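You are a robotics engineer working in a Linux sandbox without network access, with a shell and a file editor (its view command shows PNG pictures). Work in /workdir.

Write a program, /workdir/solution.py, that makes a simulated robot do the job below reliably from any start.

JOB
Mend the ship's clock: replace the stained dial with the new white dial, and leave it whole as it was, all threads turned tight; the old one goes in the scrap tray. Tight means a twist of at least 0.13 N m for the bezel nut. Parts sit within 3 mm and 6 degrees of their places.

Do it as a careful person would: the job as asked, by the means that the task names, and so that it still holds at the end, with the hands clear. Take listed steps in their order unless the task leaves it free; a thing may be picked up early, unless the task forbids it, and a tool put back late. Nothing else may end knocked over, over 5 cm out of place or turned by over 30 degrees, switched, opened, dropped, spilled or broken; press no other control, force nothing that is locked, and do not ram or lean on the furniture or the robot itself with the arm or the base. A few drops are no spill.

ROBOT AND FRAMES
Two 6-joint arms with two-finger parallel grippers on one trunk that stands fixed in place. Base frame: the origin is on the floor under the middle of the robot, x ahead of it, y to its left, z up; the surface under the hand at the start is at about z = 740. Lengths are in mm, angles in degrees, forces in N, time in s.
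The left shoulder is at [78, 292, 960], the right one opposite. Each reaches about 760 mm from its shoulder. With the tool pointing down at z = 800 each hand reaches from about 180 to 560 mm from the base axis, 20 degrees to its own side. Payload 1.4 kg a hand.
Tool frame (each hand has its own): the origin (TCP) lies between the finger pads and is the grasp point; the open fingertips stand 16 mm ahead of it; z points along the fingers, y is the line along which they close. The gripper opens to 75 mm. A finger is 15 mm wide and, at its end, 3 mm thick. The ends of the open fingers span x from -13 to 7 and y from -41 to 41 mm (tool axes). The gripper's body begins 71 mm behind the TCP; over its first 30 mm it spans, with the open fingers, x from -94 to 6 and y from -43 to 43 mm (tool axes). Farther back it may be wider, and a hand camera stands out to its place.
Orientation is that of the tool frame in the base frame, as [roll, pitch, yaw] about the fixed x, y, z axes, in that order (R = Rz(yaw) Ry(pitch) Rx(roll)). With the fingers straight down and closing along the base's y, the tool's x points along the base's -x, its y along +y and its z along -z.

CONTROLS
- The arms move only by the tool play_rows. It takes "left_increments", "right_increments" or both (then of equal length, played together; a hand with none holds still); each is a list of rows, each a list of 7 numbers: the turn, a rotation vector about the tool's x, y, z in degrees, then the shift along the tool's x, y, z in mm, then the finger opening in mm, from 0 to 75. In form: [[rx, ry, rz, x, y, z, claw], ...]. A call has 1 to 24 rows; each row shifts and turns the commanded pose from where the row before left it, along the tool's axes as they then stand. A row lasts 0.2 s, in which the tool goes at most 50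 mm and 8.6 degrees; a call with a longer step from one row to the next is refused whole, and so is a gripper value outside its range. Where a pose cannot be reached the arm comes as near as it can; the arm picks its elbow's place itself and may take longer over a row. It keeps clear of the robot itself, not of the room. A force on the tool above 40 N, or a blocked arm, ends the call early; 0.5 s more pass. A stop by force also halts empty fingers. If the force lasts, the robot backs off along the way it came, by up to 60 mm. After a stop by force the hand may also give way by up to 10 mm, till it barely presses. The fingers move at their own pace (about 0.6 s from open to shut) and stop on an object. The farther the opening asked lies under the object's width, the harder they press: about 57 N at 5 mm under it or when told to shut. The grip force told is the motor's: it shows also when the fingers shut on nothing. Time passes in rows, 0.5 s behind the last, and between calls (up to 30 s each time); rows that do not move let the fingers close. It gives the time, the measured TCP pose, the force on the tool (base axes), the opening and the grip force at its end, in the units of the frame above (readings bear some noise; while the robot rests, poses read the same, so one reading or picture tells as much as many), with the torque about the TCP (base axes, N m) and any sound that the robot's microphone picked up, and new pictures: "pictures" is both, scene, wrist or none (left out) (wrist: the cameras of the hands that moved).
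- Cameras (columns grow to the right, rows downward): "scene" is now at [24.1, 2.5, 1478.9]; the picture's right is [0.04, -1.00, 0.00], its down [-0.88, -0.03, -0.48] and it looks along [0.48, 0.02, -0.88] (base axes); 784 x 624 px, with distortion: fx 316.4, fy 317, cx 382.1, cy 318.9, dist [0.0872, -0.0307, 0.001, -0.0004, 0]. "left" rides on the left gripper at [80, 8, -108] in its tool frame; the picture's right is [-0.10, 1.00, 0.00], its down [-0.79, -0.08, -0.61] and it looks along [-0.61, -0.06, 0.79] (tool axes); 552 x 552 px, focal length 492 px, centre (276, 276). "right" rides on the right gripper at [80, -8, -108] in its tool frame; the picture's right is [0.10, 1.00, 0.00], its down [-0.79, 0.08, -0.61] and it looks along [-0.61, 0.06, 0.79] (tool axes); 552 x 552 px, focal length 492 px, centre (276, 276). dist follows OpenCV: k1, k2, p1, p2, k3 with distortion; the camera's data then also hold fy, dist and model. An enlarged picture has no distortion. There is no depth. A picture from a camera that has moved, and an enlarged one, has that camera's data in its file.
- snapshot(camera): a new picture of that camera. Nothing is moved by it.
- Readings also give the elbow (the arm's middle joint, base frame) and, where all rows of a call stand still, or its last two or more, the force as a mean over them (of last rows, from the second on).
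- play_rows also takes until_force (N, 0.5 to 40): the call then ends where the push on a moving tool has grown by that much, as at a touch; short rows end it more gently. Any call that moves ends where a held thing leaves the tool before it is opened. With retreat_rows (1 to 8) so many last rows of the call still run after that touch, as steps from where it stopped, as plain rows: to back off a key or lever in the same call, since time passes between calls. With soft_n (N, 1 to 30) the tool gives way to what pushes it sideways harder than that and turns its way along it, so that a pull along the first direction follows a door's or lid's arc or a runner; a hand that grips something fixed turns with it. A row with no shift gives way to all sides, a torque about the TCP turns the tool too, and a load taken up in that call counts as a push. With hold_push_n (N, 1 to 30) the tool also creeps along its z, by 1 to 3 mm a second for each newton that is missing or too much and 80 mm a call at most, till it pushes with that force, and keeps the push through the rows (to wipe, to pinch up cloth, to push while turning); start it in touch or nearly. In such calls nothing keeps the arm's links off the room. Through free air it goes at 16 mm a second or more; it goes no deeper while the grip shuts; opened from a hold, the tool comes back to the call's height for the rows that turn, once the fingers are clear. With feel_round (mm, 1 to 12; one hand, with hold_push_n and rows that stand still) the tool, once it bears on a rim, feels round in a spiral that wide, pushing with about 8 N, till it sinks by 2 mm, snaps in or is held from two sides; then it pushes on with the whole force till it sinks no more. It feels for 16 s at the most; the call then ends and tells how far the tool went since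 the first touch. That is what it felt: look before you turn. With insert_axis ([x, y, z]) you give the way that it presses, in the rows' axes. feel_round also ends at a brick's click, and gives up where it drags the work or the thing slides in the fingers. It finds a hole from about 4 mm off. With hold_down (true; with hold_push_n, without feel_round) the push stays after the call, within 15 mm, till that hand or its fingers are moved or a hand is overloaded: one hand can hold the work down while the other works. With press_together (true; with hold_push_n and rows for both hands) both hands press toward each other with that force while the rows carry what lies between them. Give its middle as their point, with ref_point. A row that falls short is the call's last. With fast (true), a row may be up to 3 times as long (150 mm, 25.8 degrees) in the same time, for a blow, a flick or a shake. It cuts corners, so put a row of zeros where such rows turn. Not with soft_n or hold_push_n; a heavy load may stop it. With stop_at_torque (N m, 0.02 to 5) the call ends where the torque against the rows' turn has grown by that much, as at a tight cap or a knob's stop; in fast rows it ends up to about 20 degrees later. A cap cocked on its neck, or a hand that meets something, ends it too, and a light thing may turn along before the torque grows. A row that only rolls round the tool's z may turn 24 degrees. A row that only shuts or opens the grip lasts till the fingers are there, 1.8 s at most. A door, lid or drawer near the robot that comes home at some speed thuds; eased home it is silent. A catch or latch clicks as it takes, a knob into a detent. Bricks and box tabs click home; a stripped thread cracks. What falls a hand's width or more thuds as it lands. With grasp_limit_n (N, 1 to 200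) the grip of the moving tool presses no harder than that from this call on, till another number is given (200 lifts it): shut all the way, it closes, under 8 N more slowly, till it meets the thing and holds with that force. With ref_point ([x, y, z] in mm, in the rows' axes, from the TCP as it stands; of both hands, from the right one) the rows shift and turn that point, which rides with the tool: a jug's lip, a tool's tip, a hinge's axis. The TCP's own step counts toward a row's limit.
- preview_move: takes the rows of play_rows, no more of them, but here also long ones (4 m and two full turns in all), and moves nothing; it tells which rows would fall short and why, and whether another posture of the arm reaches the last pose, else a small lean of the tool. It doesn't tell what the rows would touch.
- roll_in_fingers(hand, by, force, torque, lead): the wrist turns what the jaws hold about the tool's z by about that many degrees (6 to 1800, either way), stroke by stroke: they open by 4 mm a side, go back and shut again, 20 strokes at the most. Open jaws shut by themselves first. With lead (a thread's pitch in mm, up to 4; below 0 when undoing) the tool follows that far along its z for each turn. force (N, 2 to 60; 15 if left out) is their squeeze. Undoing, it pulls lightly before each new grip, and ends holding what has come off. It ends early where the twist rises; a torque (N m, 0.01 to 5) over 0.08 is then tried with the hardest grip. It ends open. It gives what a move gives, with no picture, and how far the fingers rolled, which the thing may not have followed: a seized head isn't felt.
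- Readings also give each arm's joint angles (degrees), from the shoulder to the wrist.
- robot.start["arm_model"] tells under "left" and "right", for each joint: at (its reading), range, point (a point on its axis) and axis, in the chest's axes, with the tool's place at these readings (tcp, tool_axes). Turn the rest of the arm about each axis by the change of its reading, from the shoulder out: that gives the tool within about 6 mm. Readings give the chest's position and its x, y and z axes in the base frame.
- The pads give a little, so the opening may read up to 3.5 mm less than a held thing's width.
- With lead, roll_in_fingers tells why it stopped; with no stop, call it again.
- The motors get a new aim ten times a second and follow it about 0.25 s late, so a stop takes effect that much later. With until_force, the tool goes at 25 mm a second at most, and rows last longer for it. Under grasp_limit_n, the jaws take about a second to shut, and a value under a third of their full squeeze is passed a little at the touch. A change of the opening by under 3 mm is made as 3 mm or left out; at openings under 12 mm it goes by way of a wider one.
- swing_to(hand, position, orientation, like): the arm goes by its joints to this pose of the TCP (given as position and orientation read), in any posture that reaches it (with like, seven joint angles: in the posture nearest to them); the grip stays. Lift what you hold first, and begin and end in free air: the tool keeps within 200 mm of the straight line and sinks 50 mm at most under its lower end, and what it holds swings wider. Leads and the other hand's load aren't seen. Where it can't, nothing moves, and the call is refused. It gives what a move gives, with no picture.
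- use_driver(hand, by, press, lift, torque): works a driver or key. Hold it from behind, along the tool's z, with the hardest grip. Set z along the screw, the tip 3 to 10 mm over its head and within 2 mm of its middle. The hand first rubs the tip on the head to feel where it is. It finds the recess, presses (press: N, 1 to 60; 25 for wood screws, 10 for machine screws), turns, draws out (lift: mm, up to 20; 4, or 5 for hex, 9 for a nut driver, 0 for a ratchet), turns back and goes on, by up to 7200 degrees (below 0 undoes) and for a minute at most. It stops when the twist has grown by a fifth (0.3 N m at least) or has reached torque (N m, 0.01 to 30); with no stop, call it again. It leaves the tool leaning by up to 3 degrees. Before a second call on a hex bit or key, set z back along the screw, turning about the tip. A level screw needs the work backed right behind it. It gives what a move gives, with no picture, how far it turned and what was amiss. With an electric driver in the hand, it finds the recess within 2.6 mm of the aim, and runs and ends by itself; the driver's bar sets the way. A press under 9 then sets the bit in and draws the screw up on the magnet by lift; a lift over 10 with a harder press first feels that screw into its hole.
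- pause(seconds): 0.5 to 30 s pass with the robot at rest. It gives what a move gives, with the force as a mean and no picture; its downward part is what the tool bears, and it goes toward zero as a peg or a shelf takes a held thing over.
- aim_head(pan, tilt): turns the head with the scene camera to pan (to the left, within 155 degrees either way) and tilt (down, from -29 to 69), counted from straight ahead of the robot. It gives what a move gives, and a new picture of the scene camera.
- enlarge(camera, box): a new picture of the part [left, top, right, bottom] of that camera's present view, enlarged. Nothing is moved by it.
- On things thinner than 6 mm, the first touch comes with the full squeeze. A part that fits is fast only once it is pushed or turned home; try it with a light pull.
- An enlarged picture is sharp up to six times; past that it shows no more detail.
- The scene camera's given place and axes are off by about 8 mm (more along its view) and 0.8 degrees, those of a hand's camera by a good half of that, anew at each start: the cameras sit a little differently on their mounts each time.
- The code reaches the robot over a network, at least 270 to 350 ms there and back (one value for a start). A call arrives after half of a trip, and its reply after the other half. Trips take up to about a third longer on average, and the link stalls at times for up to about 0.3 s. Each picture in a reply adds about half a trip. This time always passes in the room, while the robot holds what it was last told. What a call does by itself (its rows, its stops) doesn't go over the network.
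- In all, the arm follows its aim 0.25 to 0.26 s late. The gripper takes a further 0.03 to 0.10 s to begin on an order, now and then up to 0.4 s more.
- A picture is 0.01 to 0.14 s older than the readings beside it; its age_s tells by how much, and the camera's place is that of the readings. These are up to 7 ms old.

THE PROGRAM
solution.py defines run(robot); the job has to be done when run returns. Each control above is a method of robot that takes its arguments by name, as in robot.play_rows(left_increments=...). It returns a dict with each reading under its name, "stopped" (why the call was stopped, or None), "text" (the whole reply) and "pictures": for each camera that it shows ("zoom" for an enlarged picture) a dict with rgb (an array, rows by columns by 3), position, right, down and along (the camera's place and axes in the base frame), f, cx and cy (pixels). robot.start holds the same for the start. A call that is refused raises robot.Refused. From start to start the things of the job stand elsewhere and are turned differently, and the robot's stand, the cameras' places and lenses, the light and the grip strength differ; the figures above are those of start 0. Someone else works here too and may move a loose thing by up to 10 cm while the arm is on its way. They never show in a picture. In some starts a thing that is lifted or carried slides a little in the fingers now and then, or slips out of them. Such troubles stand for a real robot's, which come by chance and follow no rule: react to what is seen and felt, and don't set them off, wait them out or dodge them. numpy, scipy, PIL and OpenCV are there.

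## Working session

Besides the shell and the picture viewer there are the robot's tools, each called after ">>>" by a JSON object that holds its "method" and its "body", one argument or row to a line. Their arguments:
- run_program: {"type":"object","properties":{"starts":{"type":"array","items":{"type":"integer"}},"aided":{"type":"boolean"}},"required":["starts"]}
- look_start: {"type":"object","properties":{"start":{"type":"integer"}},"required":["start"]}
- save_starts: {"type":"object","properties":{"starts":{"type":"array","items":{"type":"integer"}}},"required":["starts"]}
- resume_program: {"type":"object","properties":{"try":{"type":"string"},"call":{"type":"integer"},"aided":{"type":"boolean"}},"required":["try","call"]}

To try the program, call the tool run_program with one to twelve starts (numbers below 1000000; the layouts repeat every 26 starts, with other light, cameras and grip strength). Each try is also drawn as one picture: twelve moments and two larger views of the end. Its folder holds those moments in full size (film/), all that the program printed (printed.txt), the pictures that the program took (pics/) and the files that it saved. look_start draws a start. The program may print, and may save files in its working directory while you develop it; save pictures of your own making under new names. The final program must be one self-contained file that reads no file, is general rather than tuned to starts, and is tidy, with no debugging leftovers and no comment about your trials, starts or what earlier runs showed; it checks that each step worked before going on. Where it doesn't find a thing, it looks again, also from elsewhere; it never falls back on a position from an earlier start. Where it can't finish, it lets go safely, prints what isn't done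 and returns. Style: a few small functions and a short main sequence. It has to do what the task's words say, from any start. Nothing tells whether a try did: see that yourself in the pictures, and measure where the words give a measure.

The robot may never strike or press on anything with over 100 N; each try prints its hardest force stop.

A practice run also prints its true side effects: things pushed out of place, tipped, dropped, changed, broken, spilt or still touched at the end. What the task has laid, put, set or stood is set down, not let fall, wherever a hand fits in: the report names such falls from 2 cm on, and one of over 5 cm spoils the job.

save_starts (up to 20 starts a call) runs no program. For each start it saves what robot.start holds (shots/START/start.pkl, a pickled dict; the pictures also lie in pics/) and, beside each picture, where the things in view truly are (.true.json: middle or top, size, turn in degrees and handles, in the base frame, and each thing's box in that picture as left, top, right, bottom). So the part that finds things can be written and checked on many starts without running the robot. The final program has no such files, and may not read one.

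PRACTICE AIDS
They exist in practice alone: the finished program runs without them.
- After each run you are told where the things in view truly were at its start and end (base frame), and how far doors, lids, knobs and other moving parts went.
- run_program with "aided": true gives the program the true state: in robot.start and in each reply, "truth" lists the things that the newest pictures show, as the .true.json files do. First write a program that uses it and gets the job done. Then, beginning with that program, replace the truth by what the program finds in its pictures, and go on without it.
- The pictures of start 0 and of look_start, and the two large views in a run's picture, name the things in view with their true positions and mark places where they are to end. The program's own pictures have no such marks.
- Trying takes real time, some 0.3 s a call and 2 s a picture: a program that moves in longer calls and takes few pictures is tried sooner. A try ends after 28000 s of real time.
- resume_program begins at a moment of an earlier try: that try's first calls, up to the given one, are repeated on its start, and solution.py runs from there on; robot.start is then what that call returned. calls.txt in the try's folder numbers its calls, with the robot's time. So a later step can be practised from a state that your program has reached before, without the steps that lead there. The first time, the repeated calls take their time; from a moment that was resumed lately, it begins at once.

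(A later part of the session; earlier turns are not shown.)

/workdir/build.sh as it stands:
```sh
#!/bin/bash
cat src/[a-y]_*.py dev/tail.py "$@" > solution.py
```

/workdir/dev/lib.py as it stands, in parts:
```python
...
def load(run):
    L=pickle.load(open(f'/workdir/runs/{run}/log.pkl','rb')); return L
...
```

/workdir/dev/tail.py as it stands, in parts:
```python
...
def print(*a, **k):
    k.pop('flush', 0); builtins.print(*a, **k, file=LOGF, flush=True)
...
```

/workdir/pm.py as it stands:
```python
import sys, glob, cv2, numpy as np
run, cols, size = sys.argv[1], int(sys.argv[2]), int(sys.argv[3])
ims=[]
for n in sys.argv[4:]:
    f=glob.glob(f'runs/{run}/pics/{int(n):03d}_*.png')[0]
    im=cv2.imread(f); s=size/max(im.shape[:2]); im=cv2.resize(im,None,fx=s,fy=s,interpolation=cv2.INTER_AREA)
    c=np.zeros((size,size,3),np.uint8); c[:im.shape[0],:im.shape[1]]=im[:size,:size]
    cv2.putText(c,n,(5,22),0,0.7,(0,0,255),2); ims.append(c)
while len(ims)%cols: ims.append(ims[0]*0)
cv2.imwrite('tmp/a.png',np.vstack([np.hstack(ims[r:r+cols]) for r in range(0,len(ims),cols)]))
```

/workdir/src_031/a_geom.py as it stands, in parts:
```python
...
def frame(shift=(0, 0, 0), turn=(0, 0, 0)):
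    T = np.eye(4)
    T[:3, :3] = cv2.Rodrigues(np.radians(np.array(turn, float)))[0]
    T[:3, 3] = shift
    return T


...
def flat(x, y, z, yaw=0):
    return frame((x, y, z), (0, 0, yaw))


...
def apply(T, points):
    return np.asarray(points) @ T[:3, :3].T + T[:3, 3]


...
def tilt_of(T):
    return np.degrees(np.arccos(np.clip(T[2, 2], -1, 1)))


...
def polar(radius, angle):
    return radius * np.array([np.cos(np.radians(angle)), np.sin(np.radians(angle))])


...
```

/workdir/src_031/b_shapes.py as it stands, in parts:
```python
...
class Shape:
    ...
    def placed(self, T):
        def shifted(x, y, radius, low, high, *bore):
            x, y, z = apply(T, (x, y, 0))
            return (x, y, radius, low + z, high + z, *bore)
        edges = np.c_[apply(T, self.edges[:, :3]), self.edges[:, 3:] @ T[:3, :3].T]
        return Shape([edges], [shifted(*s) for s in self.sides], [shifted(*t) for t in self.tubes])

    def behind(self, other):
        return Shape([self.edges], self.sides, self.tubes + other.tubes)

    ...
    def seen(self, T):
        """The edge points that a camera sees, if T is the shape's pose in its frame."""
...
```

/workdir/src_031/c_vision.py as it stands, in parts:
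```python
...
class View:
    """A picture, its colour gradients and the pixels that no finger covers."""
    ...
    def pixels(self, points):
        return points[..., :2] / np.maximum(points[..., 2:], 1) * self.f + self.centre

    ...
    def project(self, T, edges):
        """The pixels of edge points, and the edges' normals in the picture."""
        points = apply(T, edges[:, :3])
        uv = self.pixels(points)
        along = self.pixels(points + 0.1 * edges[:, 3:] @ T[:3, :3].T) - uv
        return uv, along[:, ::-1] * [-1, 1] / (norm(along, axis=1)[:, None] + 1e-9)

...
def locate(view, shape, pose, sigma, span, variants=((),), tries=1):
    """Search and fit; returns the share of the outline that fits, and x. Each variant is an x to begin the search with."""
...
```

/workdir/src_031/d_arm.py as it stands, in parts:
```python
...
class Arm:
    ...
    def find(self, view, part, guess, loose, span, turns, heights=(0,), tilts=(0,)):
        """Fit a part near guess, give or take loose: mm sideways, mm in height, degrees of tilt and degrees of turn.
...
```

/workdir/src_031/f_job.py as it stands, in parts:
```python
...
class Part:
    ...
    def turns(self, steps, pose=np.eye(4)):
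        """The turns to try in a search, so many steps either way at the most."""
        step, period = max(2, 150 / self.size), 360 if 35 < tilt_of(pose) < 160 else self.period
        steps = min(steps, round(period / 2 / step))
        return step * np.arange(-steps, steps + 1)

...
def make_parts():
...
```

```bash
cd /workdir && for r in runs/02[5-9]_* runs/030_*; do [ -f $r/log.txt ] && awk -v r=$r '/STEP 4 take_off/{f=1} /STEP 5/{f=0} f&&/ take minute/{print r, $0}' $r/log.txt; done | sed -E 's/ rel\[[^]]*\]//; s/ F \[.*//' | cut -c6-170 | head -70; grep -h "stopped in row" runs/030_*/log.txt | sed -E 's/[0-9]+/N/g' | cut -c1-220 | sort | uniq -c
```

```text
025_start12 [129 378s 1379r] take minute hand h=0.0 tip [430.88  63.48  57.55] head -32.2 z [-0.27 -0.15] aim-read [-0.68 -3.59 -1.85]
025_start13 [125 382s 1420r] take minute hand h=-0.0 tip [442.64  43.76  60.8 ] head -49.0 z [-0.04  0.02] aim-read [ 1.97  4.34 -2.83]
025_start13 [149 446s 1796r] take minute hand h=-0.0 tip [441.46  42.35  61.66] head -68.1 z [ 0.11 -0.06] aim-read [ 3.72  5.11 -2.77]
025_start13 [173 511s 2065r] take minute hand h=0.0 tip [440.89  43.63  60.34] head -48.7 z [ 5.13 -5.98] aim-read [ 2.11  1.66 -1.46]
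025_start13 [197 576s 2221r] take minute hand h=0.0 tip [436.82  46.53  60.42] head -66.1 z [ 3.45 -7.13] aim-read [ 3.31  3.31 -1.16]
025_start13 [221 641s 2406r] take minute hand h=0.0 tip [430.11  50.72  59.99] head -47.6 z [  9.87 -11.53] aim-read [4.21 1.41 1.87]
025_start13 [250 716s 2659r] take minute hand h=-0.0 tip [394.34  49.61  61.36] head -44.3 z [ 6.12 -5.08] aim-read [3.62 2.71 1.38]
025_start14 [153 420s 1705r] take minute hand h=-0.0 tip [267.35  42.33  59.42] head -40.8 z [0.2  0.69] aim-read [2.46 1.69 0.33]
025_start15 [151 426s 1546r] take minute hand h=-0.0 tip [325.36   3.11  60.32] head -57.1 z [0.07 0.1 ] aim-read [-0.64  0.46 -2.31]
025_start15 [173 476s 1825r] take minute hand h=-0.0 tip [325.23   4.18  60.25] head -37.7 z [-0.11 -0.2 ] aim-read [-1.76  0.16 -2.6 ]
025_start15 [196 533s 2014r] take minute hand h=-0.0 tip [325.28   3.18  58.88] head -237.1 z [ 0.46 -0.19] aim-read [-0.73  0.41 -0.49]
025_start15 [219 592s 2141r] take minute hand h=0.0 tip [316.57  -2.93  61.94] head -38.8 z [0.65 0.54] aim-read [-0.85  1.58 -0.92]
025_start15 [240 643s 2253r] take minute hand h=0.0 tip [313.76  -4.95  59.97] head -216.9 z [0.02 0.24] aim-read [-1.18  0.31 -2.51]
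025_start15 [260 690s 2359r] take minute hand h=0.0 tip [312.43  -8.58  59.95] head -56.9 z [-0.17  0.1 ] aim-read [ 1.4   0.59 -0.61]
025_start18 [124 355s 1368r] take minute hand h=0.0 tip [433.88 121.62  59.54] head -70.4 z [-0.41 -1.09] aim-read [-3.22 -1.1  -1.  ]
025_start19 [149 419s 1583r] take minute hand h=0.0 tip [389.91  21.62  59.06] head -84.6 z [-0.16  0.03] aim-read [ 0.14 -1.69 -1.53]
025_start19 [171 473s 1880r] take minute hand h=0.0 tip [388.34  21.71  60.73] head -102.9 z [ 0.14 -0.05] aim-read [-1.94 -1.71 -3.32]
025_start19 [206 563s 2121r] take minute hand h=0.0 tip [372.22  21.65  59.72] head -265.2 z [0.66 0.46] aim-read [-0.58  1.34  2.01]
025_start19 [230 626s 2260r] take minute hand h=0.0 tip [373.17  19.94  62.47] head -83.9 z [ 1.02 -8.11] aim-read [-2.82 -1.02 -0.76]
025_start19 [248 663s 2335r] take minute hand h=-0.0 tip [366.84  25.74  61.37] head 75.0 z [2.2  7.59] aim-read [ 1.67 -0.35 -3.6 ]
025_start2 [125 364s 1340r] take minute hand h=0.0 tip [386.36  75.33  60.23] head -29.2 z [ 0.83 -0.07] aim-read [ 0.94 -0.35 -1.59]
025_start2 [148 403s 1499r] take minute hand h=-3.8 tip [402.7   59.23  45.72] head -31.0 z [-1.23 -1.15] aim-read [  1.04   0.43 -10.83]
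025_start22 [125 366s 1409r] take minute hand h=0.0 tip [372.87  50.71  60.14] head -33.5 z [0.12 0.37] aim-read [ 1.42  0.6  -3.77]
025_start22 [147 418s 1694r] take minute hand h=-0.0 tip [372.89  50.99  59.1 ] head -52.7 z [ 0.3 -0. ] aim-read [-1.49  0.51 -4.51]
025_start22 [169 472s 1979r] take minute hand h=0.0 tip [371.33  46.99  59.78] head -233.8 z [0.38 0.27] aim-read [-0.22 -1.17 -2.54]
025_start22 [205 565s 2178r] take minute hand h=0.0 tip [361.35  42.03  60.2 ] head -215.6 z [0.82 0.72] aim-read [-1.37  0.96  0.18]
025_start24 [123 358s 1308r] take minute hand h=-0.0 tip [334.89 113.05  61.45] head -63.1 z [0.15 0.05] aim-read [-2.46 -0.49 -3.17]
025_start5 [127 386s 1446r] take minute hand h=0.0 tip [363.24 -31.52  59.  ] head 84.0 z [-0.34  0.02] aim-read [ 2.11 -1.53 -2.47]
025_start9 [127 382s 1459r] take minute hand h=0.0 tip [398.21  43.99  57.46] head -28.5 z [-0.08 -0.04] aim-read [ 1.72 -0.45 -3.48]
025_start9 [150 440s 1817r] take minute hand h=-0.0 tip [398.69  45.54  58.23] head -9.8 z [-0.16 -0.13] aim-read [ 1.41 -1.72 -4.51]
025_start9 [173 499s 2022r] take minute hand h=-0.0 tip [402.38  55.22  60.48] head -29.5 z [-0.3  -0.34] aim-read [-3.19  0.82 -3.65]
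025_start9 [198 567s 2197r] take minute hand h=0.0 tip [402.57  53.75  61.24] head -29.6 z [ 6.32 -4.49] aim-read [-0.84 -3.79 -4.04]
025_start9 [220 622s 2350r] take minute hand h=-0.0 tip [399.29  57.42  58.94] head -31.6 z [ 5.95 -4.98] aim-read [-0.15 -5.11 -1.21]
025_start9 [241 672s 2521r] take minute hand h=0.0 tip [396.37  59.    62.53] head -13.9 z [ 7.08 -2.92] aim-read [-0.77 -4.88 -2.83]
026_start9 [23 408s 1155r] take minute hand h=0.0 tip [398.7   45.54  57.62] head -28.8 z [-0.16  0.57] aim-read [ 3.1  -2.07 -3.56]
027_start1 [201 530s 1724r] take minute hand h=0.0 tip [489.73  63.06  63.1 ] head -89.7 z [ 1.28 -7.7 ] aim-read [-3.05 -2.48  0.51]
027_start1 [234 598s 1995r] take minute hand h=0.0 tip [489.51  60.82  62.47] head -70.0 z [  5.01 -15.68] aim-read [-2.39 -1.51 -2.1 ]
027_start1 [268 668s 2209r] take minute hand h=0.0 tip [488.61  64.28  59.66] head -90.1 z [ -0.76 -16.39] aim-read [-0.79 -2.56  0.33]
027_start13 [157 460s 1511r] take minute hand h=-0.0 tip [441.88  43.43  59.29] head -69.8 z [0.28 0.02] aim-read [ 1.08  2.75 -2.89]
027_start14 [153 423s 1424r] take minute hand h=-0.0 tip [270.58  37.6   59.96] head -40.4 z [ 0.47 -0.32] aim-read [-1.27  0.1  -1.53]
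027_start15 [148 411s 1330r] take minute hand h=0.0 tip [325.53   7.94  58.41] head -57.4 z [0.46 0.55] aim-read [ 2.11  1.81 -1.9 ]
027_start15 [180 473s 1543r] take minute hand h=-0.0 tip [326.54   6.64  58.84] head -37.3 z [ 0.17 -0.16] aim-read [ 3.1   5.64 -2.29]
027_start16 [174 483s 1556r] take minute hand h=0.0 tip [491.57  71.79  59.68] head -54.1 z [ 5.49 -5.44] aim-read [0.36 5.06 0.33]
027_start16 [206 550s 1761r] take minute hand h=0.0 tip [491.36  72.21  59.01] head -74.1 z [ 3.7  -6.36] aim-read [2.19 4.64 2.11]
027_start16 [238 618s 1999r] take minute hand h=0.0 tip [490.95  71.73  60.35] head -54.1 z [  9.96 -11.1 ] aim-read [3.2  4.82 0.34]
027_start16 [270 685s 2205r] take minute hand h=0.0 tip [490.64  72.23  59.67] head -74.4 z [  4.79 -13.92] aim-read [0.42 4.03 1.02]
027_start16 [302 753s 2421r] take minute hand h=0.0 tip [489.99  72.87  60.49] head -54.5 z [ 13.16 -19.  ] aim-read [2.29 4.56 0.65]
027_start17 [146 415s 1407r] take minute hand h=-0.0 tip [480.18  88.47  63.24] head -100.6 z [ 0.35 -0.15] aim-read [ 1.59  0.85 -2.13]
027_start19 [201 527s 1587r] take minute hand h=-0.0 tip [390.21  21.84  58.15] head -86.4 z [0.35 0.34] aim-read [-0.2   4.06  0.99]
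027_start2 [138 388s 1317r] take minute hand h=-0.0 tip [384.37  76.12  60.01] head -29.2 z [0.04 0.04] aim-read [-0.5   0.68 -2.99]
027_start2 [160 425s 1415r] take minute hand h=-3.6 tip [399.49  60.67  46.28] head -31.0 z [-1.86 -0.1 ] aim-read [-0.1   1.18 -7.38]
027_start21 [141 410s 1391r] take minute hand h=0.0 tip [447.63  13.48  58.89] head -60.1 z [ 0.26 -0.22] aim-read [-1.24 -2.36 -2.98]
027_start21 [179 489s 1656r] take minute hand h=-0.0 tip [448.17  11.22  63.73] head -60.2 z [ 4.91 -7.41] aim-read [-0.96  0.21  1.44]
027_start22 [136 388s 1279r] take minute hand h=0.0 tip [372.27  49.62  58.38] head -33.5 z [-0.07 -0.33] aim-read [ 0.72  2.78 -6.47]
027_start24 [135 382s 1297r] take minute hand h=-0.0 tip [333.68 115.49  58.81] head -63.2 z [0.11 0.37] aim-read [ 0.52 -0.19 -3.28]
027_start6 [167 443s 1439r] take minute hand h=-0.0 tip [263.55  96.55  58.41] head -56.6 z [0.11 0.31] aim-read [-0.19  3.68 -0.33]
028_start1 [153 448s 1478r] take minute hand h=0.0 tip [489.    63.91  58.8 ] head -70.4 z [ 2.36 -7.29] aim-read [-0.82 -0.32 -5.16]
028_start16 [163 458s 1499r] take minute hand h=-0.0 tip [490.62  72.05  55.29] head -54.5 z [ 4.87 -5.66] aim-read [1.2  2.52 2.77]
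028_start16 [198 532s 1808r] take minute hand h=0.0 tip [491.63  70.68  60.37] head -74.1 z [ 3.52 -7.76] aim-read [-0.43  2.67  0.39]
028_start24 [138 391s 1322r] take minute hand h=-0.0 tip [333.61 115.76  59.55] head -62.7 z [0.38 0.44] aim-read [-0.02  2.22 -3.44]
028_start52 [138 389s 1357r] take minute hand h=-0.0 tip [379.56  76.03  60.05] head -67.1 z [0.22 0.13] aim-read [ 0.33 -3.1  -2.54]
028_start55 [141 414s 1446r] take minute hand h=0.0 tip [387.81  32.42  59.29] head -23.5 z [ 0.12 -0.35] aim-read [-1.58  1.08 -1.83]
028_start56 [142 405s 1407r] take minute hand h=-0.0 tip [323.09  -5.54  59.29] head 70.4 z [ 0.06 -0.11] aim-read [-0.15 -2.69 -1.46]
028_start57 [143 418s 1365r] take minute hand h=0.0 tip [357.93 -27.57  60.45] head 84.9 z [ 0.13 -0.06] aim-read [ 0.42  0.73 -4.7 ]
028_start59 [143 421s 1402r] take minute hand h=0.0 tip [355.46 -35.94  60.32] head 86.8 z [-0.01 -0.12] aim-read [-0.14 -0.34 -2.87]
028_start60 [139 389s 1339r] take minute hand h=-0.0 tip [377.22  90.37  60.61] head -37.5 z [0.15 0.05] aim-read [-3.07 -0.43 -3.66]
028_start61 [145 466s 1537r] take minute hand h=0.0 tip [403.46  46.59  60.86] head -28.3 z [0.3 0.1] aim-read [ 0.8   0.09 -2.1 ]
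028_start62 [137 399s 1324r] take minute hand h=-0.0 tip [354.6   70.48  59.51] head -52.6 z [-0.15  0.61] aim-read [-1.48 -3.44 -3.07]
030_start58 [164 446s 1586r] take minute hand h=0.0 tip [268.62  98.36  59.51] head -55.5 z [-0.03 -0.19] aim-read [ 1.48  6.23 -2.95]
030_start63 [142 414s 1452r] take minute hand h=0.0 tip [315.7   47.71  59.58] head -45.6 z [0.15 0.28] aim-read [-1.23 -3.39 -1.75]
      1    [N play_rows] heard: snap | stops so far: N, the hardest at N N | stopped in row N (left hand): the force on the tool passed its limit at N N (the readings are from after the stop); the commanded pose is now the measu
      1    [N play_rows] heard: thud | stopped in row N (left hand): the held thing left the tool; the commanded pose is now the measured one
      4    [N play_rows] stopped in row N (left hand): the held thing left the tool; the commanded pose is now the measured one
     52    [N play_rows] stopped in row N (left hand): the torque grew by the amount asked; the commanded pose is now the measured one
      1    [N play_rows] stopped in row N (right hand): the held thing left the tool; the commanded pose is now the measured one
      8    [N play_rows] stopped in row N (right hand): the torque grew by the amount asked; the commanded pose is now the measured one
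      7    [N play_rows] stops so far: N | stopped in row N (left hand): the arm was blocked (hand on something outside); the commanded pose is now the measured one
      1    [N play_rows] stops so far: N, the hardest at N N | stopped in row N (left hand): the held thing left the tool; the commanded pose is now the measured one
      7    [N play_rows] stops so far: N, the hardest at N N | stopped in row N (left hand): the torque grew by the amount asked; the commanded pose is now the measured one
      1 [N Ns Nr]   stroke False [N.    N.N  N.N] -N N.N stopped in row N (left hand): the torque grew by the amount asked; the commanded pose is now the measured one
      1 [N Ns Nr]   stroke False [N.N    N.N  N.N] -N N.N stopped in row N (left hand): the torque grew by the amount asked; the commanded pose is now the measured one
      1 [N Ns Nr]   stroke False [N.N    N.N  N.N] N N.N stopped in row N (left hand): the torque grew by the amount asked; the commanded pose is now the measured one
      1 [N Ns Nr]   stroke False [N.N   N.N   N.N] N N.N stopped in row N (left hand): the torque grew by the amount asked; the commanded pose is now the measured one
      1 [N Ns Nr]   stroke False [N.N   N.N  N.N ] N N.N stopped in row N (left hand): the torque grew by the amount asked; the commanded pose is now the measured one
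      1 [N Ns Nr]   stroke False [N.N   N.N  N.N] -N N.N stopped in row N (left hand): the held thing left the tool; the commanded pose is now the measured one
      3 [N Ns Nr]   stroke False [N.N   N.N  N.N] -N N.N stopped in row N (left hand): the torque grew by the amount asked; the commanded pose is now the measured one
      5 [N Ns Nr]   stroke False [N.N   N.N  N.N] N N.N stopped in row N (left hand): the torque grew by the amount asked; the commanded pose is now the measured one
      1 [N Ns Nr]   stroke False [N.N  -N.N  N.N ] -N N.N stopped in row N (right hand): the torque grew by the amount asked; the commanded pose is now the measured one
      1 [N Ns Nr]   stroke False [N.N  -N.N  N.N] N N.N stopped in row N (left hand): the held thing left the tool; the commanded pose is now the measured one
      2 [N Ns Nr]   stroke False [N.N  N.N   N.N] -N N.N stopped in row N (left hand): the torque grew by the amount asked; the commanded pose is now the measured one
      1 [N Ns Nr]   stroke False [N.N  N.N   N.N] N N.N stopped in row N (left hand): the torque grew by the amount asked; the commanded pose is now the measured one
      1 [N Ns Nr]   stroke False [N.N  N.N  N.N ] -N N.N stopped in row N (left hand): the torque grew by the amount asked; the commanded pose is now the measured one
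      1 [N Ns Nr]   stroke False [N.N  N.N  N.N] -N N.N stopped in row N (left hand): the held thing left the tool; the commanded pose is now the measured one
      8 [N Ns Nr]   stroke False [N.N  N.N  N.N] -N N.N stopped in row N (left hand): the torque grew by the amount asked; the commanded pose is now the measured one
     12 [N Ns Nr]   stroke False [N.N  N.N  N.N] N N.N stopped in row N (left hand): the torque grew by the amount asked; the commanded pose is now the measured one
      1 [N Ns Nr]   stroke False [N.N -N.N   N.N] -N N.N stopped in row N (right hand): the torque grew by the amount asked; the commanded pose is now the measured one
      6 [N Ns Nr]   stroke False [N.N -N.N  N.N] -N N.N stopped in row N (right hand): the torque grew by the amount asked; the commanded pose is now the measured one
      1 [N Ns Nr]   stroke False [N.N N.N   N.N ] -N N.N stopped in row N (left hand): the torque grew by the amount asked; the commanded pose is now the measured one
      2 [N Ns Nr]   stroke False [N.N N.N   N.N ] N N.N stopped in row N (left hand): the torque grew by the amount asked; the commanded pose is now the measured one
      1 [N Ns Nr]   stroke False [N.N N.N   N.N] -N N.N stopped in row N (left hand): the torque grew by the amount asked; the commanded pose is now the measured one
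      1 [N Ns Nr]   stroke False [N.N N.N   N.N] N N.N stopped in row N (left hand): the held thing left the tool; the commanded pose is now the measured one
      1 [N Ns Nr]   stroke False [N.N N.N   N.N] N N.N stopped in row N (left hand): the torque grew by the amount asked; the commanded pose is now the measured one
      1 [N Ns Nr]   stroke False [N.N N.N  N.N ] -N N.N stopped in row N (left hand): the torque grew by the amount asked; the commanded pose is now the measured one
      2 [N Ns Nr]   stroke False [N.N N.N  N.N ] N N.N stopped in row N (left hand): the torque grew by the amount asked; the commanded pose is now the measured one
      8 [N Ns Nr]   stroke False [N.N N.N  N.N] -N N.N stopped in row N (left hand): the torque grew by the amount asked; the commanded pose is now the measured one
      6 [N Ns Nr]   stroke False [N.N N.N  N.N] N N.N stopped in row N (left hand): the torque grew by the amount asked; the commanded pose is now the measured one
      1 install: stopped in row N (left hand): the held thing left the tool; the commanded pose is now the measured one
      1 scrap: stopped in row N (right hand): the held thing left the tool; the commanded pose is now the measured one
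      3 unscrew: stopped in row N (left hand): the held thing left the tool; the commanded pose is now the measured one
```

```bash
cd /workdir && cp solution_final_031.py solution.py; python pm.py 031_start108 4 380 297 301 303 307 309 312 315 317 319 321 323 325 329 332 334 336
```

```text
(no output)
```

View /workdir/tmp/a.png

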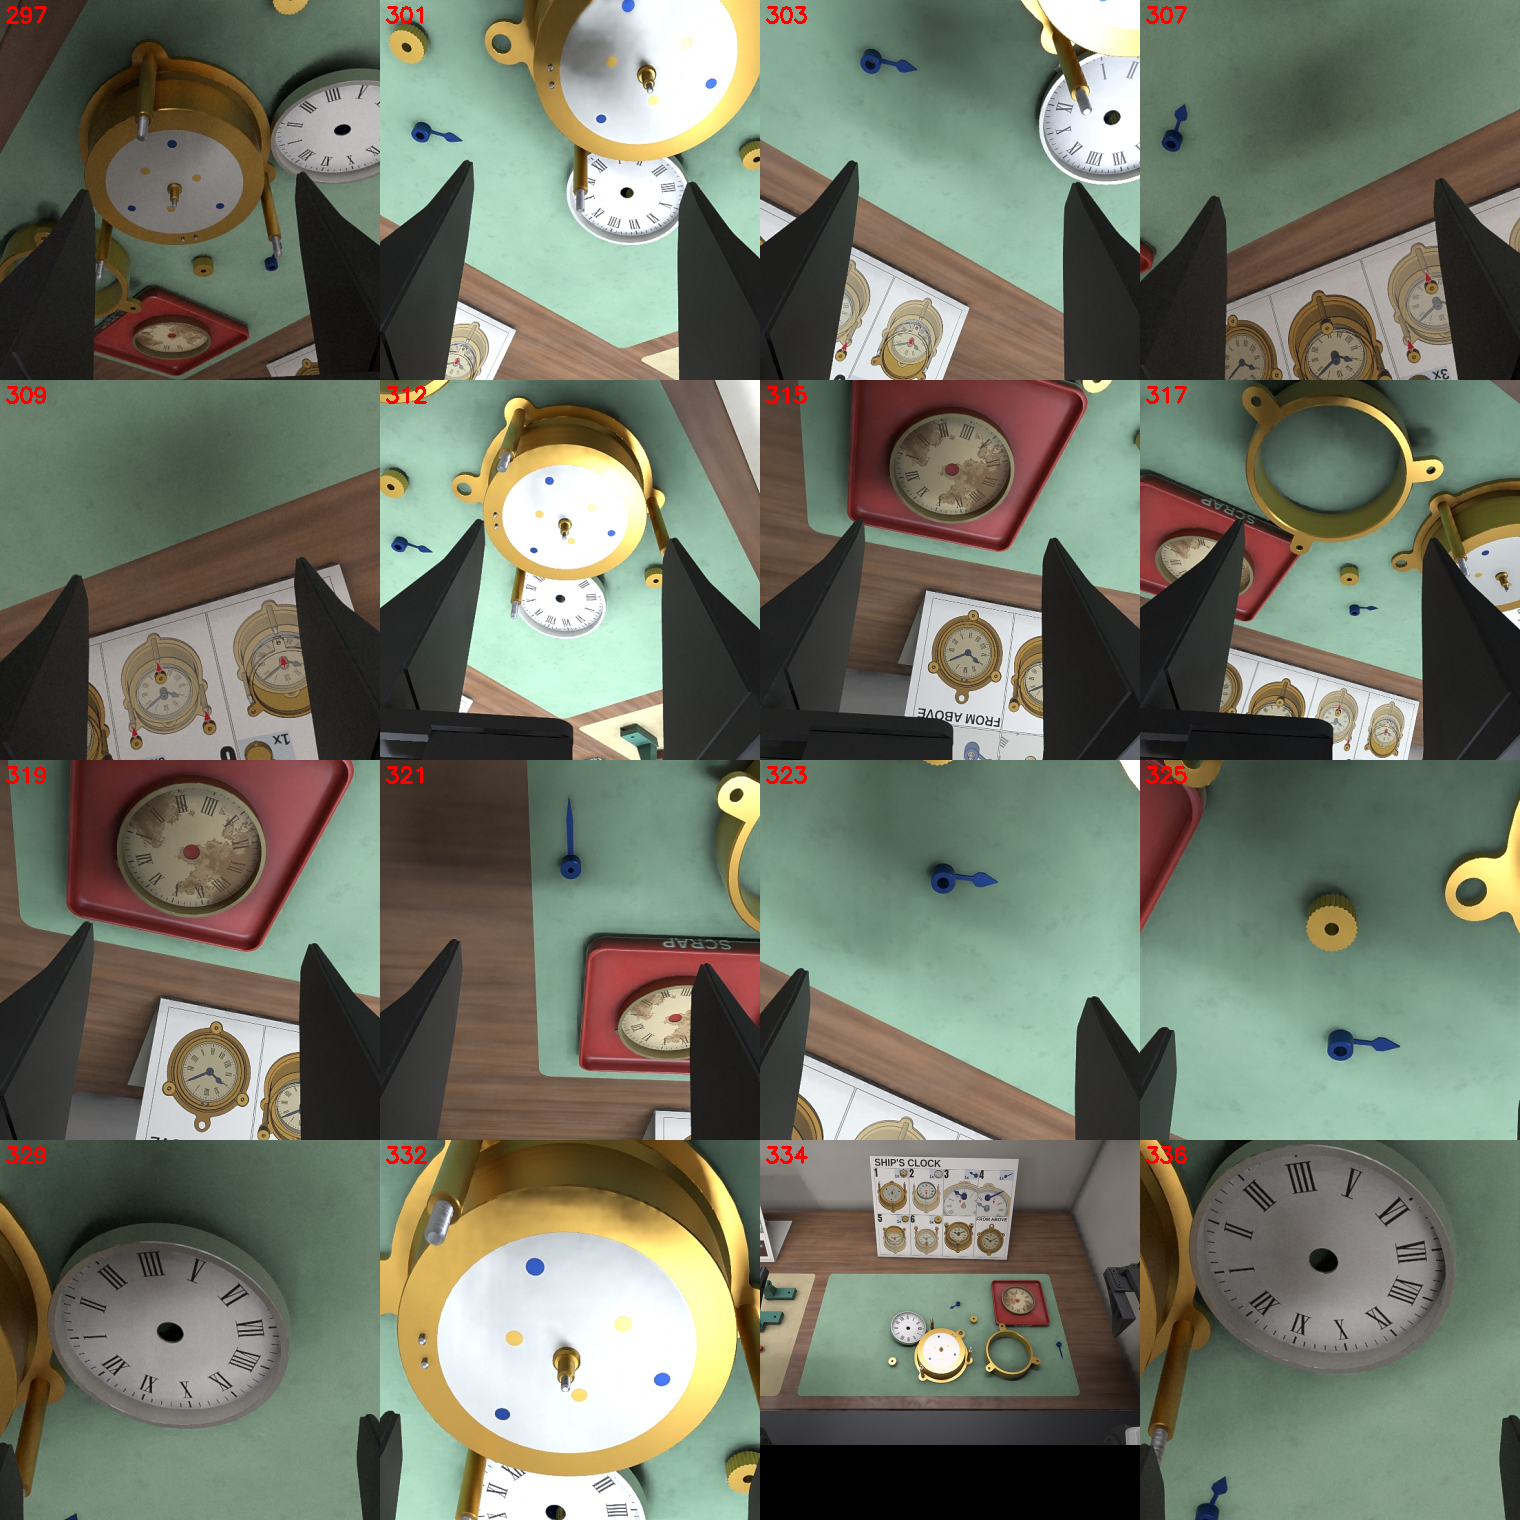

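```bash
cd /workdir && sed -n 236,252p src/f_job.py; cat runs/031_start108/pics/329_zoom.json; echo; cat runs/031_start108/pics/336_zoom.json; echo; cat dev/spot2.py | head -40; cat dev/fake.py
```

```text
                    yield quality, pose

    def spot(self, arm, part, place):
        """Look for a thing that may lie anyhow near a place; returns how well it fits, or 0 if it is not there."""
        place = flat(*place[:2, 3], TABLE, yaw_of(part.pose))
        twins = [other for pair in (self.hands, (self.old, self.new)) for other in pair if part in pair]
        view = self.view_of(arm, part, up(20) @ place, 55, twins)
        usual = arm.find(view, part, place, (45, 6, 1, 60), 45, part.turns(99), (0,) if part.small else (-5, 0, 5, 10))
        usual = usual[0] * (self.in_sight(arm.pose() @ arm.mount, part, usual[1]) > 0.4), usual[1]
        others = [(quality - 0.07, pose) for quality, pose in self.landings(arm, part, view, place)] if usual[0] < 0.78 else []
        quality, pose = max([usual] + others, key=lambda result: result[0])
        if quality > 0.55:
            self.found(arm, part, view, pose, 180)
            part.astray = pose is not usual[1] and (tilt_of(pose) > 5 or pose[2, 3] > TABLE + 12)
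        return quality * (quality > 0.55)

    def gauge(self, arm, part):
{"position": [274.6, 179.8, 992.6], "right": [0.58, 0.8147, -0.0055], "down": [0.5776, -0.4064, 0.708], "along": [0.5745, -0.4137, -0.7062], "f": 999.0, "cx": 253.7, "cy": 541.9, "age_s": 0.1}
{"position": [298.9, 159.9, 993.3], "right": [0.5982, 0.8014, -0.0058], "down": [0.569, -0.4197, 0.7071], "along": [0.5643, -0.4263, -0.707], "f": 1002.7, "cx": 256.6, "cy": 543.9, "age_s": 0.098}
exec(open('dev/refit.py').read())
import time
def case(run,n,name,shift=(0,0),plan=True):
    L=load(run); st,log,F=L; b=bench_at(run,L,n); part=next(p for p in b.parts if p.name==name)
    S=pickle.load(open(f'runs/{run}/states.pkl','rb')); S=S[max(x for x in S if x<n)][1]
    b.table=Survey.__new__(Survey); vars(b.table).update(S['table']); b.berth=None
    side=log[n-1][1]['camera']; arm=next(a for a in b.arms if a.side==side)
    # offset from the last whole picture
    m=max(k for k in range(n) if side in log[k-1][2]['pictures'] and any(len(f['x'])==9 for f in F if f['n']==k))
    a2=next(a for a in bench_at(run,L,m).arms if a.side==side); v,_=view_of(L,m)
    tr=[x for x in log[n-1][2]['truth'] if x['name']==name][0]
    part.pose=flat(*(np.array(tr['centre'][:2])+shift),TABLE)
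    q,b.clock,arm.offset=a2.sight(v,b.outline(),b.clock,(.3,.2),2,15,tries=1)
    def look(point=None,size=0):
        v=View(pic(P(log,n)))
        margin = int(2 + 2 * v.f / arm.lens.f)
        for sign in (-1, 1):
            for hull in FINGER_HULLS: v.cover(apply(inv(arm.mount), (hull + [0, arm.width / 2, 0]) * [1, sign, 1]), margin)
        v.cover(apply(inv(arm.mount), PALM), margin); return v
    arm.look=look; qs=[]
    f0=arm.find
    def find(*a,**k):
        r=f0(*a,**k); qs.append('%.2f'%r[0]); return r
    arm.find=find; t=time.time()
    ok=b.spot(arm,part,part.pose); T=part.pose
    print(run,n,name,'clock q %.2f'%q,ok,'astray' if part.astray else '','in clock',apply(inv(b.clock),T[:3,3]),'base',T[:3,3],'yaw %.0f tilt %.0f'%(yaw_of(T),tilt_of(T)),'| true',tr['centre'],tr['yaw'],tr['tilt'],' '.join(qs),'%.0fs'%(time.time()-t))
    if ok and plan:
        t=time.time(); ps=list(islice(b.plans(part,b.spots(part)),3))
        for a,g,goal in ps: tool=T@g; print('    ',a.side,'head %.0f lean %.0f'%(heading_of(tool),180-tilt_of(tool)),'tip-part',apply(tool,(0,0,TIP))-T[:3,3])
        print('     plans',len(ps),'%.0fs'%(time.time()-t))
    return b,arm,part
if __name__=='__main__':
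    for sh in ((30,20),(-30,25),(-25,-30),(35,-20)):
        for c in (('024_start0',554,'stained dial'),('024_start0',556,'stained dial'),('024_start20',752,'stained dial')): case(*c,shift=sh,plan=False)
# a perfect robot with blind vision, to test the logic offline
exec(open('dev/offline.py').read().split("Bench.retire=")[0])
class Fake(Rb):
    Refused=RuntimeError
    def __init__(s,k):
        Rb.__init__(s,k); s.a={h:Arm(s,h) for h in ('left','right')}; s.T={h:a.read for h,a in s.a.items()}; s.w={h:75 for h in s.a}; s.t=0; s.n=0; s.q={h:a.q for h,a in s.a.items()}; s.pics=0
    def reply(s):
        r=dict(stopped=None,text='')
        for h,a in s.a.items():
            q=np.zeros(7); q[JOINTS]=s.q[h]
            r.update({h+'_position':s.T[h][:3,3],h+'_orientation':Rotation.from_matrix(s.T[h][:3,:3]).as_euler('xyz',degrees=True),h+'_width':s.w[h],h+'_joint angles':q,h+'_force':[0,0,0],h+'_wrist_torque':[0,0,0],h+'_grip_force':0})
        return r
    def play_rows(s,fast=False,**k):
        s.n+=1; s.t+=1
        for h,a in s.a.items():
            for row in k.get(h+'_increments',[]):
                assert norm(row[:3])<=8.6*(3 if fast else 1) and norm(row[3:6])<=50*(3 if fast else 1),row
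                s.T[h]=s.T[h]@frame(row[3:6],row[:3]); s.t+=.2; s.q[h],m=a.inverse(s.T[h],s.q[h])
                rm=min((s.q[h]-a.limits[:,0]).min(),(a.limits[:,1]-s.q[h]).min(),(apply(s.T[h],BULK)[:,[0,2]]-SHELF).max(1).min())
                if (m>.5 or rm<0) and getattr(s,'w0',0)!=s.n: s.w0=s.n; print('   !! unreachable',h,s.T[h][:3,3].round(),'%.1f %.1f'%(m,rm),s.q[h].round())
                s.w[h]=row[6]
                if row[6]==0:
                    tip=apply(s.T[h],(0,0,TIP)); s.w[h]=s.cur.width
        return s.reply()
def blind():
    def look(s,*a):
        s.robot.pics+=1; return s.lens
    Arm.look=look; Arm.find_mount=lambda s:1; Bench.view_of=lambda s,arm,*a:look(arm)
    Arm.find=lambda s,v,sh,g,*a,**k:(1,g)
    globals()['dial_turn']=lambda *a:0
def fake(k):
    r=Fake(k); b=Bench(r); blind()
    T={x['name']:x for x in S[k][2] if 'centre' in x}; c=np.mean([x['centre'] for x in S[k][2] if x['name']=='bezel nut'],0)
    Arm.touch_down=lambda s:apply(s.pose(),FINGER_HULLS[0])[:,2].min(); Arm.sight=lambda s,*a,**k:(1,flat(*c[:2],TABLE,T['clock case']['yaw']),s.offset); b.begin(0,55)
    b.new.pose=flat(*T['white dial']['centre'][:2],TABLE,T['white dial']['yaw'])
    return r,b
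if __name__=='__main__':
  Bench.press=lambda s,arm:setattr(arm,'heard','snap')
  def do_up(s):
      s.approach(s.ends[1]); s.turn(-1); s.back(-1); s.arm.go(fast=True); s.tighten(); s.nut.out=0; s.verify()
  Thread.do_up=do_up
  _take=Bench.take
  def take(s,arm,part,grip):
      print(part.name[:4]+'%s%.0f'%(arm.side[0],180-tilt_of(grip)),end=' '); _take(s,arm,part,grip)
  Bench.take=take
  for k in [int(a) for a in sys.argv[1:]] or sorted(S):
    t0=time.time(); r,b=fake(k); print('==',k,end=' ')
    try:
      for step,part in job(b): r.cur=part; attempt(b,step,part)
    except Trouble as e: print('  TROUBLE',e)
    print('  calls',r.n,'pics',r.pics,'sim',int(r.t),'cpu',int(time.time()-t0))
```

```bash
cd /workdir && cat > dev/d108.py <<'E'
import json,pickle,sys,glob,time
exec(''.join(open(f).read() for f in sorted(glob.glob('src/[a-y]_*.py'))))
np.set_printoptions(precision=2, suppress=True, linewidth=170)
def pic(run,n):
    f=glob.glob(f'runs/{run}/pics/{n:03d}_*.png')[0]; d=json.load(open(f[:-3]+'json')); d['rgb']=cv2.imread(f)[...,::-1].copy(); return d
class A:
    mount=np.eye(4); find=Arm.find
    def __init__(s,v): s.v=v
    def pose(s): return s.v.camera
if __name__=='__main__':
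  part=make_parts()[1]
  for n in (329,336,297):
    v=View(pic('031_start108',n)); a=A(v); place=flat(395,82,TABLE)
    q,p=a.find(v,part,place,(45,6,1,60),45,part.turns(99),(-5,0,5,10)); print(n,'usual %.2f'%q,p[:3,3],tilt_of(p))
    for h in (15,50):
      for shift in [(0, 0)] + [polar(35, a) for a in range(0, 360, 120)]:
        guess=frame((*shift,h))@place
        pose = a.find(v, part, guess, (45, 30, 30, 1), 25, (0,), range(-21, 36, 7), range(-36, 37, 6))[1]
        q,p = a.find(v, part, pose, (5, 5, 3, 60), 5, part.turns(99)); print('   ',h,'%.2f'%q,p[:3,3],'%.1f'%tilt_of(p))
E
python dev/d108.py
```

```text
329 usual 0.26 [395.94  89.81 732.88] 0.2601006169682658
    15 0.44 [390.98  93.64 742.56] 12.2
    15 0.34 [402.17  77.87 720.7 ] 20.2
    15 0.45 [390.52  93.57 743.78] 17.4
    15 0.35 [383.82  71.76 756.06] 44.0
    50 0.51 [383.4   99.22 758.78] 14.5
    50 0.27 [399.18  74.88 750.84] 36.1
    50 0.29 [378.41 102.88 769.96] 22.8
    50 0.35 [383.21  72.26 757.19] 43.8
336 usual 0.28 [393.67  90.61 738.29] 0.2543719655040308
    15 0.69 [390.97  92.89 745.03] 14.9
    15 0.27 [402.79  84.32 718.21] 50.4
    15 0.45 [390.48  93.1  745.71] 17.9
    15 0.30 [396.13  70.82 732.18] 37.6
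    50 0.52 [384.96  97.43 760.69] 14.5
    50 0.22 [400.56  69.85 754.29] 36.7
    50 0.28 [380.88 101.   773.37] 28.3
    50 0.31 [382.79  72.59 764.66] 47.6
297 usual 0.40 [392.44  94.77 736.34] 0.14337290904136887
    15 0.71 [391.32  97.05 743.93] 15.2
    15 0.64 [403.89  93.03 726.86] 12.9
    15 0.71 [391.29  97.06 743.98] 15.2
    15 0.38 [368.66  41.23 742.18] 51.9
    50 0.52 [379.15 100.82 761.01] 15.5
    50 0.73 [411.88 110.47 778.6 ] 50.3
    50 0.49 [375.52 102.04 767.29] 20.5
    50 0.31 [376.74  29.69 826.84] 25.3
```

```bash
cd /workdir && cat > dev/d108b.py <<'E'
__name__='x'
exec(open('dev/d108.py').read())
part=make_parts()[1]; ims=[]
for n in (329,336,297,301,303):
    v=View(pic('031_start108',n)); a=A(v); place=flat(395,82,TABLE); best=(0,None)
    for shift in [(0, 0)] + [polar(35, a) for a in range(0, 360, 120)]:
        t=time.time()
        guess=frame((*shift,15))@place
        q0,pose = a.find(v, part, guess, (45, 30, 30, 1), 25, (0,), range(-21, 36, 7), range(-36, 37, 6)); t1=time.time()-t
        q1,pose = a.find(v, part, pose, (8, 8, 8, 1), 6, (0,), range(-6, 7, 3), range(-8, 9, 4))
        q,p = a.find(v, part, pose, (5, 5, 3, 60), 5, part.turns(99)); print(n,'%.2f %.2f %.2f'%(q0,q1,q),p[:3,3],'%.1f'%tilt_of(p),'%.1fs %.1fs'%(t1,time.time()-t))
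        best=max(best,(q,p),key=lambda r:r[0])
    T=inv(v.camera)@best[1]; im=v.rgb[...,::-1].copy()
    for u in v.project(T,DIAL.seen(T))[0]: cv2.circle(im,tuple(u.round().astype(int).tolist()),1,(0,0,255),-1)
    ims.append(cv2.resize(im,(552,552)))
cv2.imwrite('tmp/a.png',np.hstack(ims[:3]))
E
python dev/d108b.py
```

```text
329 0.45 0.72 0.72 [390.96  93.47 743.08] 15.0 4.3s 4.8s
329 0.35 0.35 0.40 [399.05  87.03 725.99] 12.1 4.8s 5.2s
329 0.44 0.73 0.73 [390.97  93.47 743.08] 15.0 5.2s 5.6s
329 0.35 0.39 0.39 [382.    73.68 759.65] 44.1 4.0s 4.4s
336 0.66 0.69 0.69 [390.96  92.9  745.05] 14.9 5.2s 5.6s
336 0.31 0.44 0.44 [402.05  84.84 719.96] 62.7 4.3s 4.7s
336 0.44 0.70 0.70 [390.93  92.91 745.11] 15.0 5.7s 6.1s
336 0.32 0.31 0.31 [397.26  69.92 730.45] 37.0 4.9s 5.3s
297 0.71 0.71 0.71 [391.32  97.05 743.94] 15.2 3.8s 4.1s
297 0.64 0.64 0.69 [394.28  95.35 739.6 ] 15.0 3.4s 3.7s
297 0.71 0.71 0.71 [391.32  97.05 743.94] 15.2 4.4s 4.8s
297 0.41 0.40 0.39 [368.88  40.62 741.38] 52.0 3.2s 3.5s
301 0.69 0.69 0.68 [384.83  79.39 753.39] 13.5 2.7s 3.0s
301 0.31 0.32 0.35 [417.56  96.78 758.79] 41.2 2.7s 2.9s
301 0.52 0.49 0.52 [397.08 100.7  726.96] 6.3 2.6s 2.9s
301 0.69 0.69 0.68 [384.82  79.38 753.4 ] 13.5 3.2s 3.5s
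303 0.87 0.87 0.87 [386.12  80.27 756.61] 14.0 3.3s 3.7s
303 0.49 0.53 0.54 [399.67  99.4  720.95] 23.0 3.0s 3.3s
303 0.87 0.87 0.87 [386.12  80.27 756.61] 14.0 3.3s 3.6s
303 0.56 0.62 0.60 [384.26  70.72 768.89] 15.4 4.2s 4.5s
```

View /workdir/tmp/a.png

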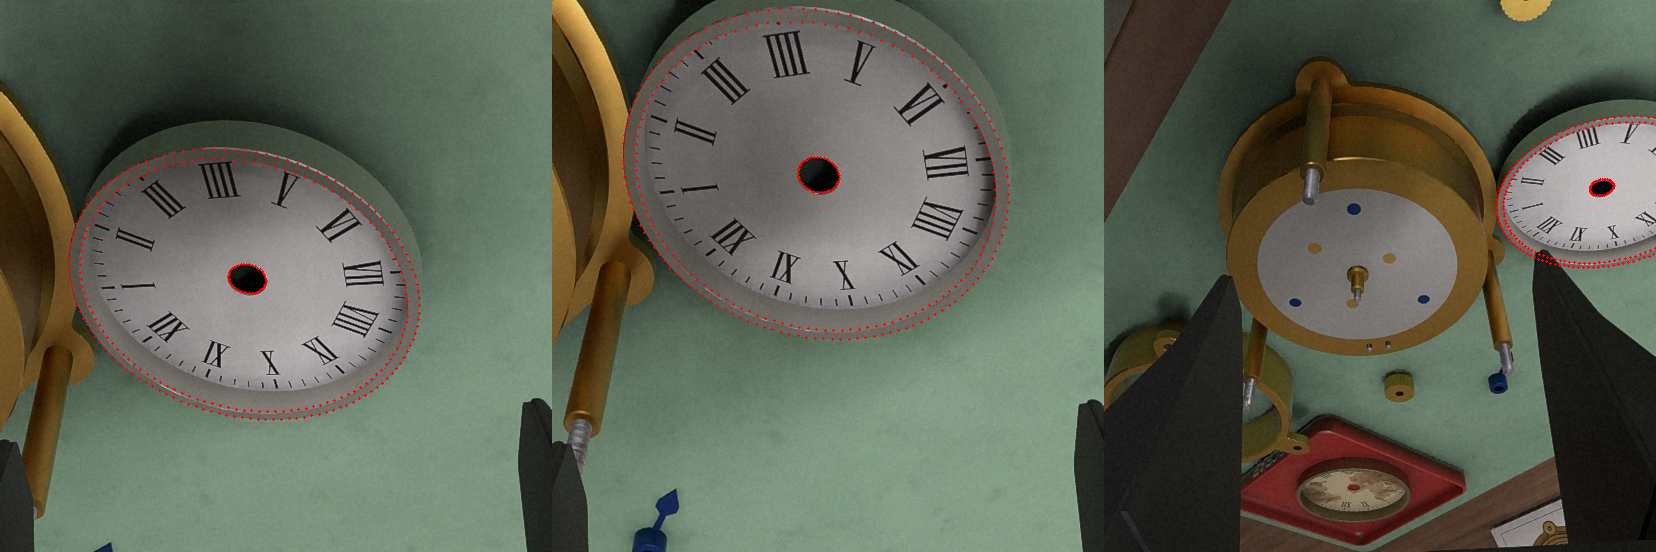

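```bash
cd /workdir && cat > dev/d124.py <<'E'
__name__='x'
exec(open('dev/d108.py').read())
P=make_parts(); hour,minute=P[2],P[3]; ims=[]
shape=CASE+DIAL.placed(up(44))
for n in (157,159,173,176):
    v=View(pic('031_start124',n)); eye=inv(v.camera); c=flat(435,73,TABLE,-26)
    q,x=locate(v,shape,lambda x:eye@c@frame(x[1:4],(x[4],x[5],x[0])),[5,10,10,10,4,4],25,[(a,0,0,h) for a in (-8,-4,0,4,8) for h in (-8,0,8)],4)
    C=c@frame(x[1:4],(x[4],x[5],x[0])); out='%d q %.2f %s'%(n,q,x)
    im=v.rgb[...,::-1].copy()
    for part,sh in ((hour,hour.shape.behind(minute.shape.placed(up(9)))),(minute,minute.shape)):
        q,y=locate(v,sh,lambda y:eye@C@part.home@flat(y[1],y[2],y[3],y[0]),[10,.5,.5,8],1,[(0,0,0,h) for h in range(-2,10,2)],4); out+=' | %s %.2f %s'%(part.name,q,y)
        T=eye@C@part.home
        for u in v.project(T,sh.seen(T))[0]: cv2.circle(im,tuple(u.round().astype(int).tolist()),0,(0,0,255),-1)
    print(out); u=v.pixels(apply(eye@C,(0,0,55))).astype(int); ims.append(cv2.resize(im[u[1]-90:u[1]+90,u[0]-90:u[0]+90],(400,400)))
cv2.imwrite('tmp/a.png',np.hstack(ims))
E
python dev/d124.py
```

```text
157 q 0.44 [ -3.49  -3.74 -13.61  -0.05  -0.09  -0.3 ] | hour hand 0.61 [ 1.79  0.47 -0.16  2.97] | minute hand 0.75 [ 3.11 -0.07  0.57  3.26]
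159 q 0.41 [ -0.73  -2.57 -11.57  -1.32  -0.32  -1.67] | hour hand 0.68 [-0.29 -0.09 -0.13  3.5 ] | minute hand 0.75 [0.01 0.04 0.14 3.84]
173 q 0.74 [ -0.86  -3.93 -10.54  -0.66  -1.73   0.24] | hour hand 0.90 [-0.1   0.08 -0.17 -0.7 ] | minute hand 0.90 [-0.17  0.22 -0.01  0.94]
176 q 0.70 [ -1.12  -3.72 -10.24  -0.85  -1.96   0.72] | hour hand 0.84 [ 0.55  0.08 -0.17 -0.91] | minute hand 0.84 [-0.18  0.15 -0.09  0.56]
```

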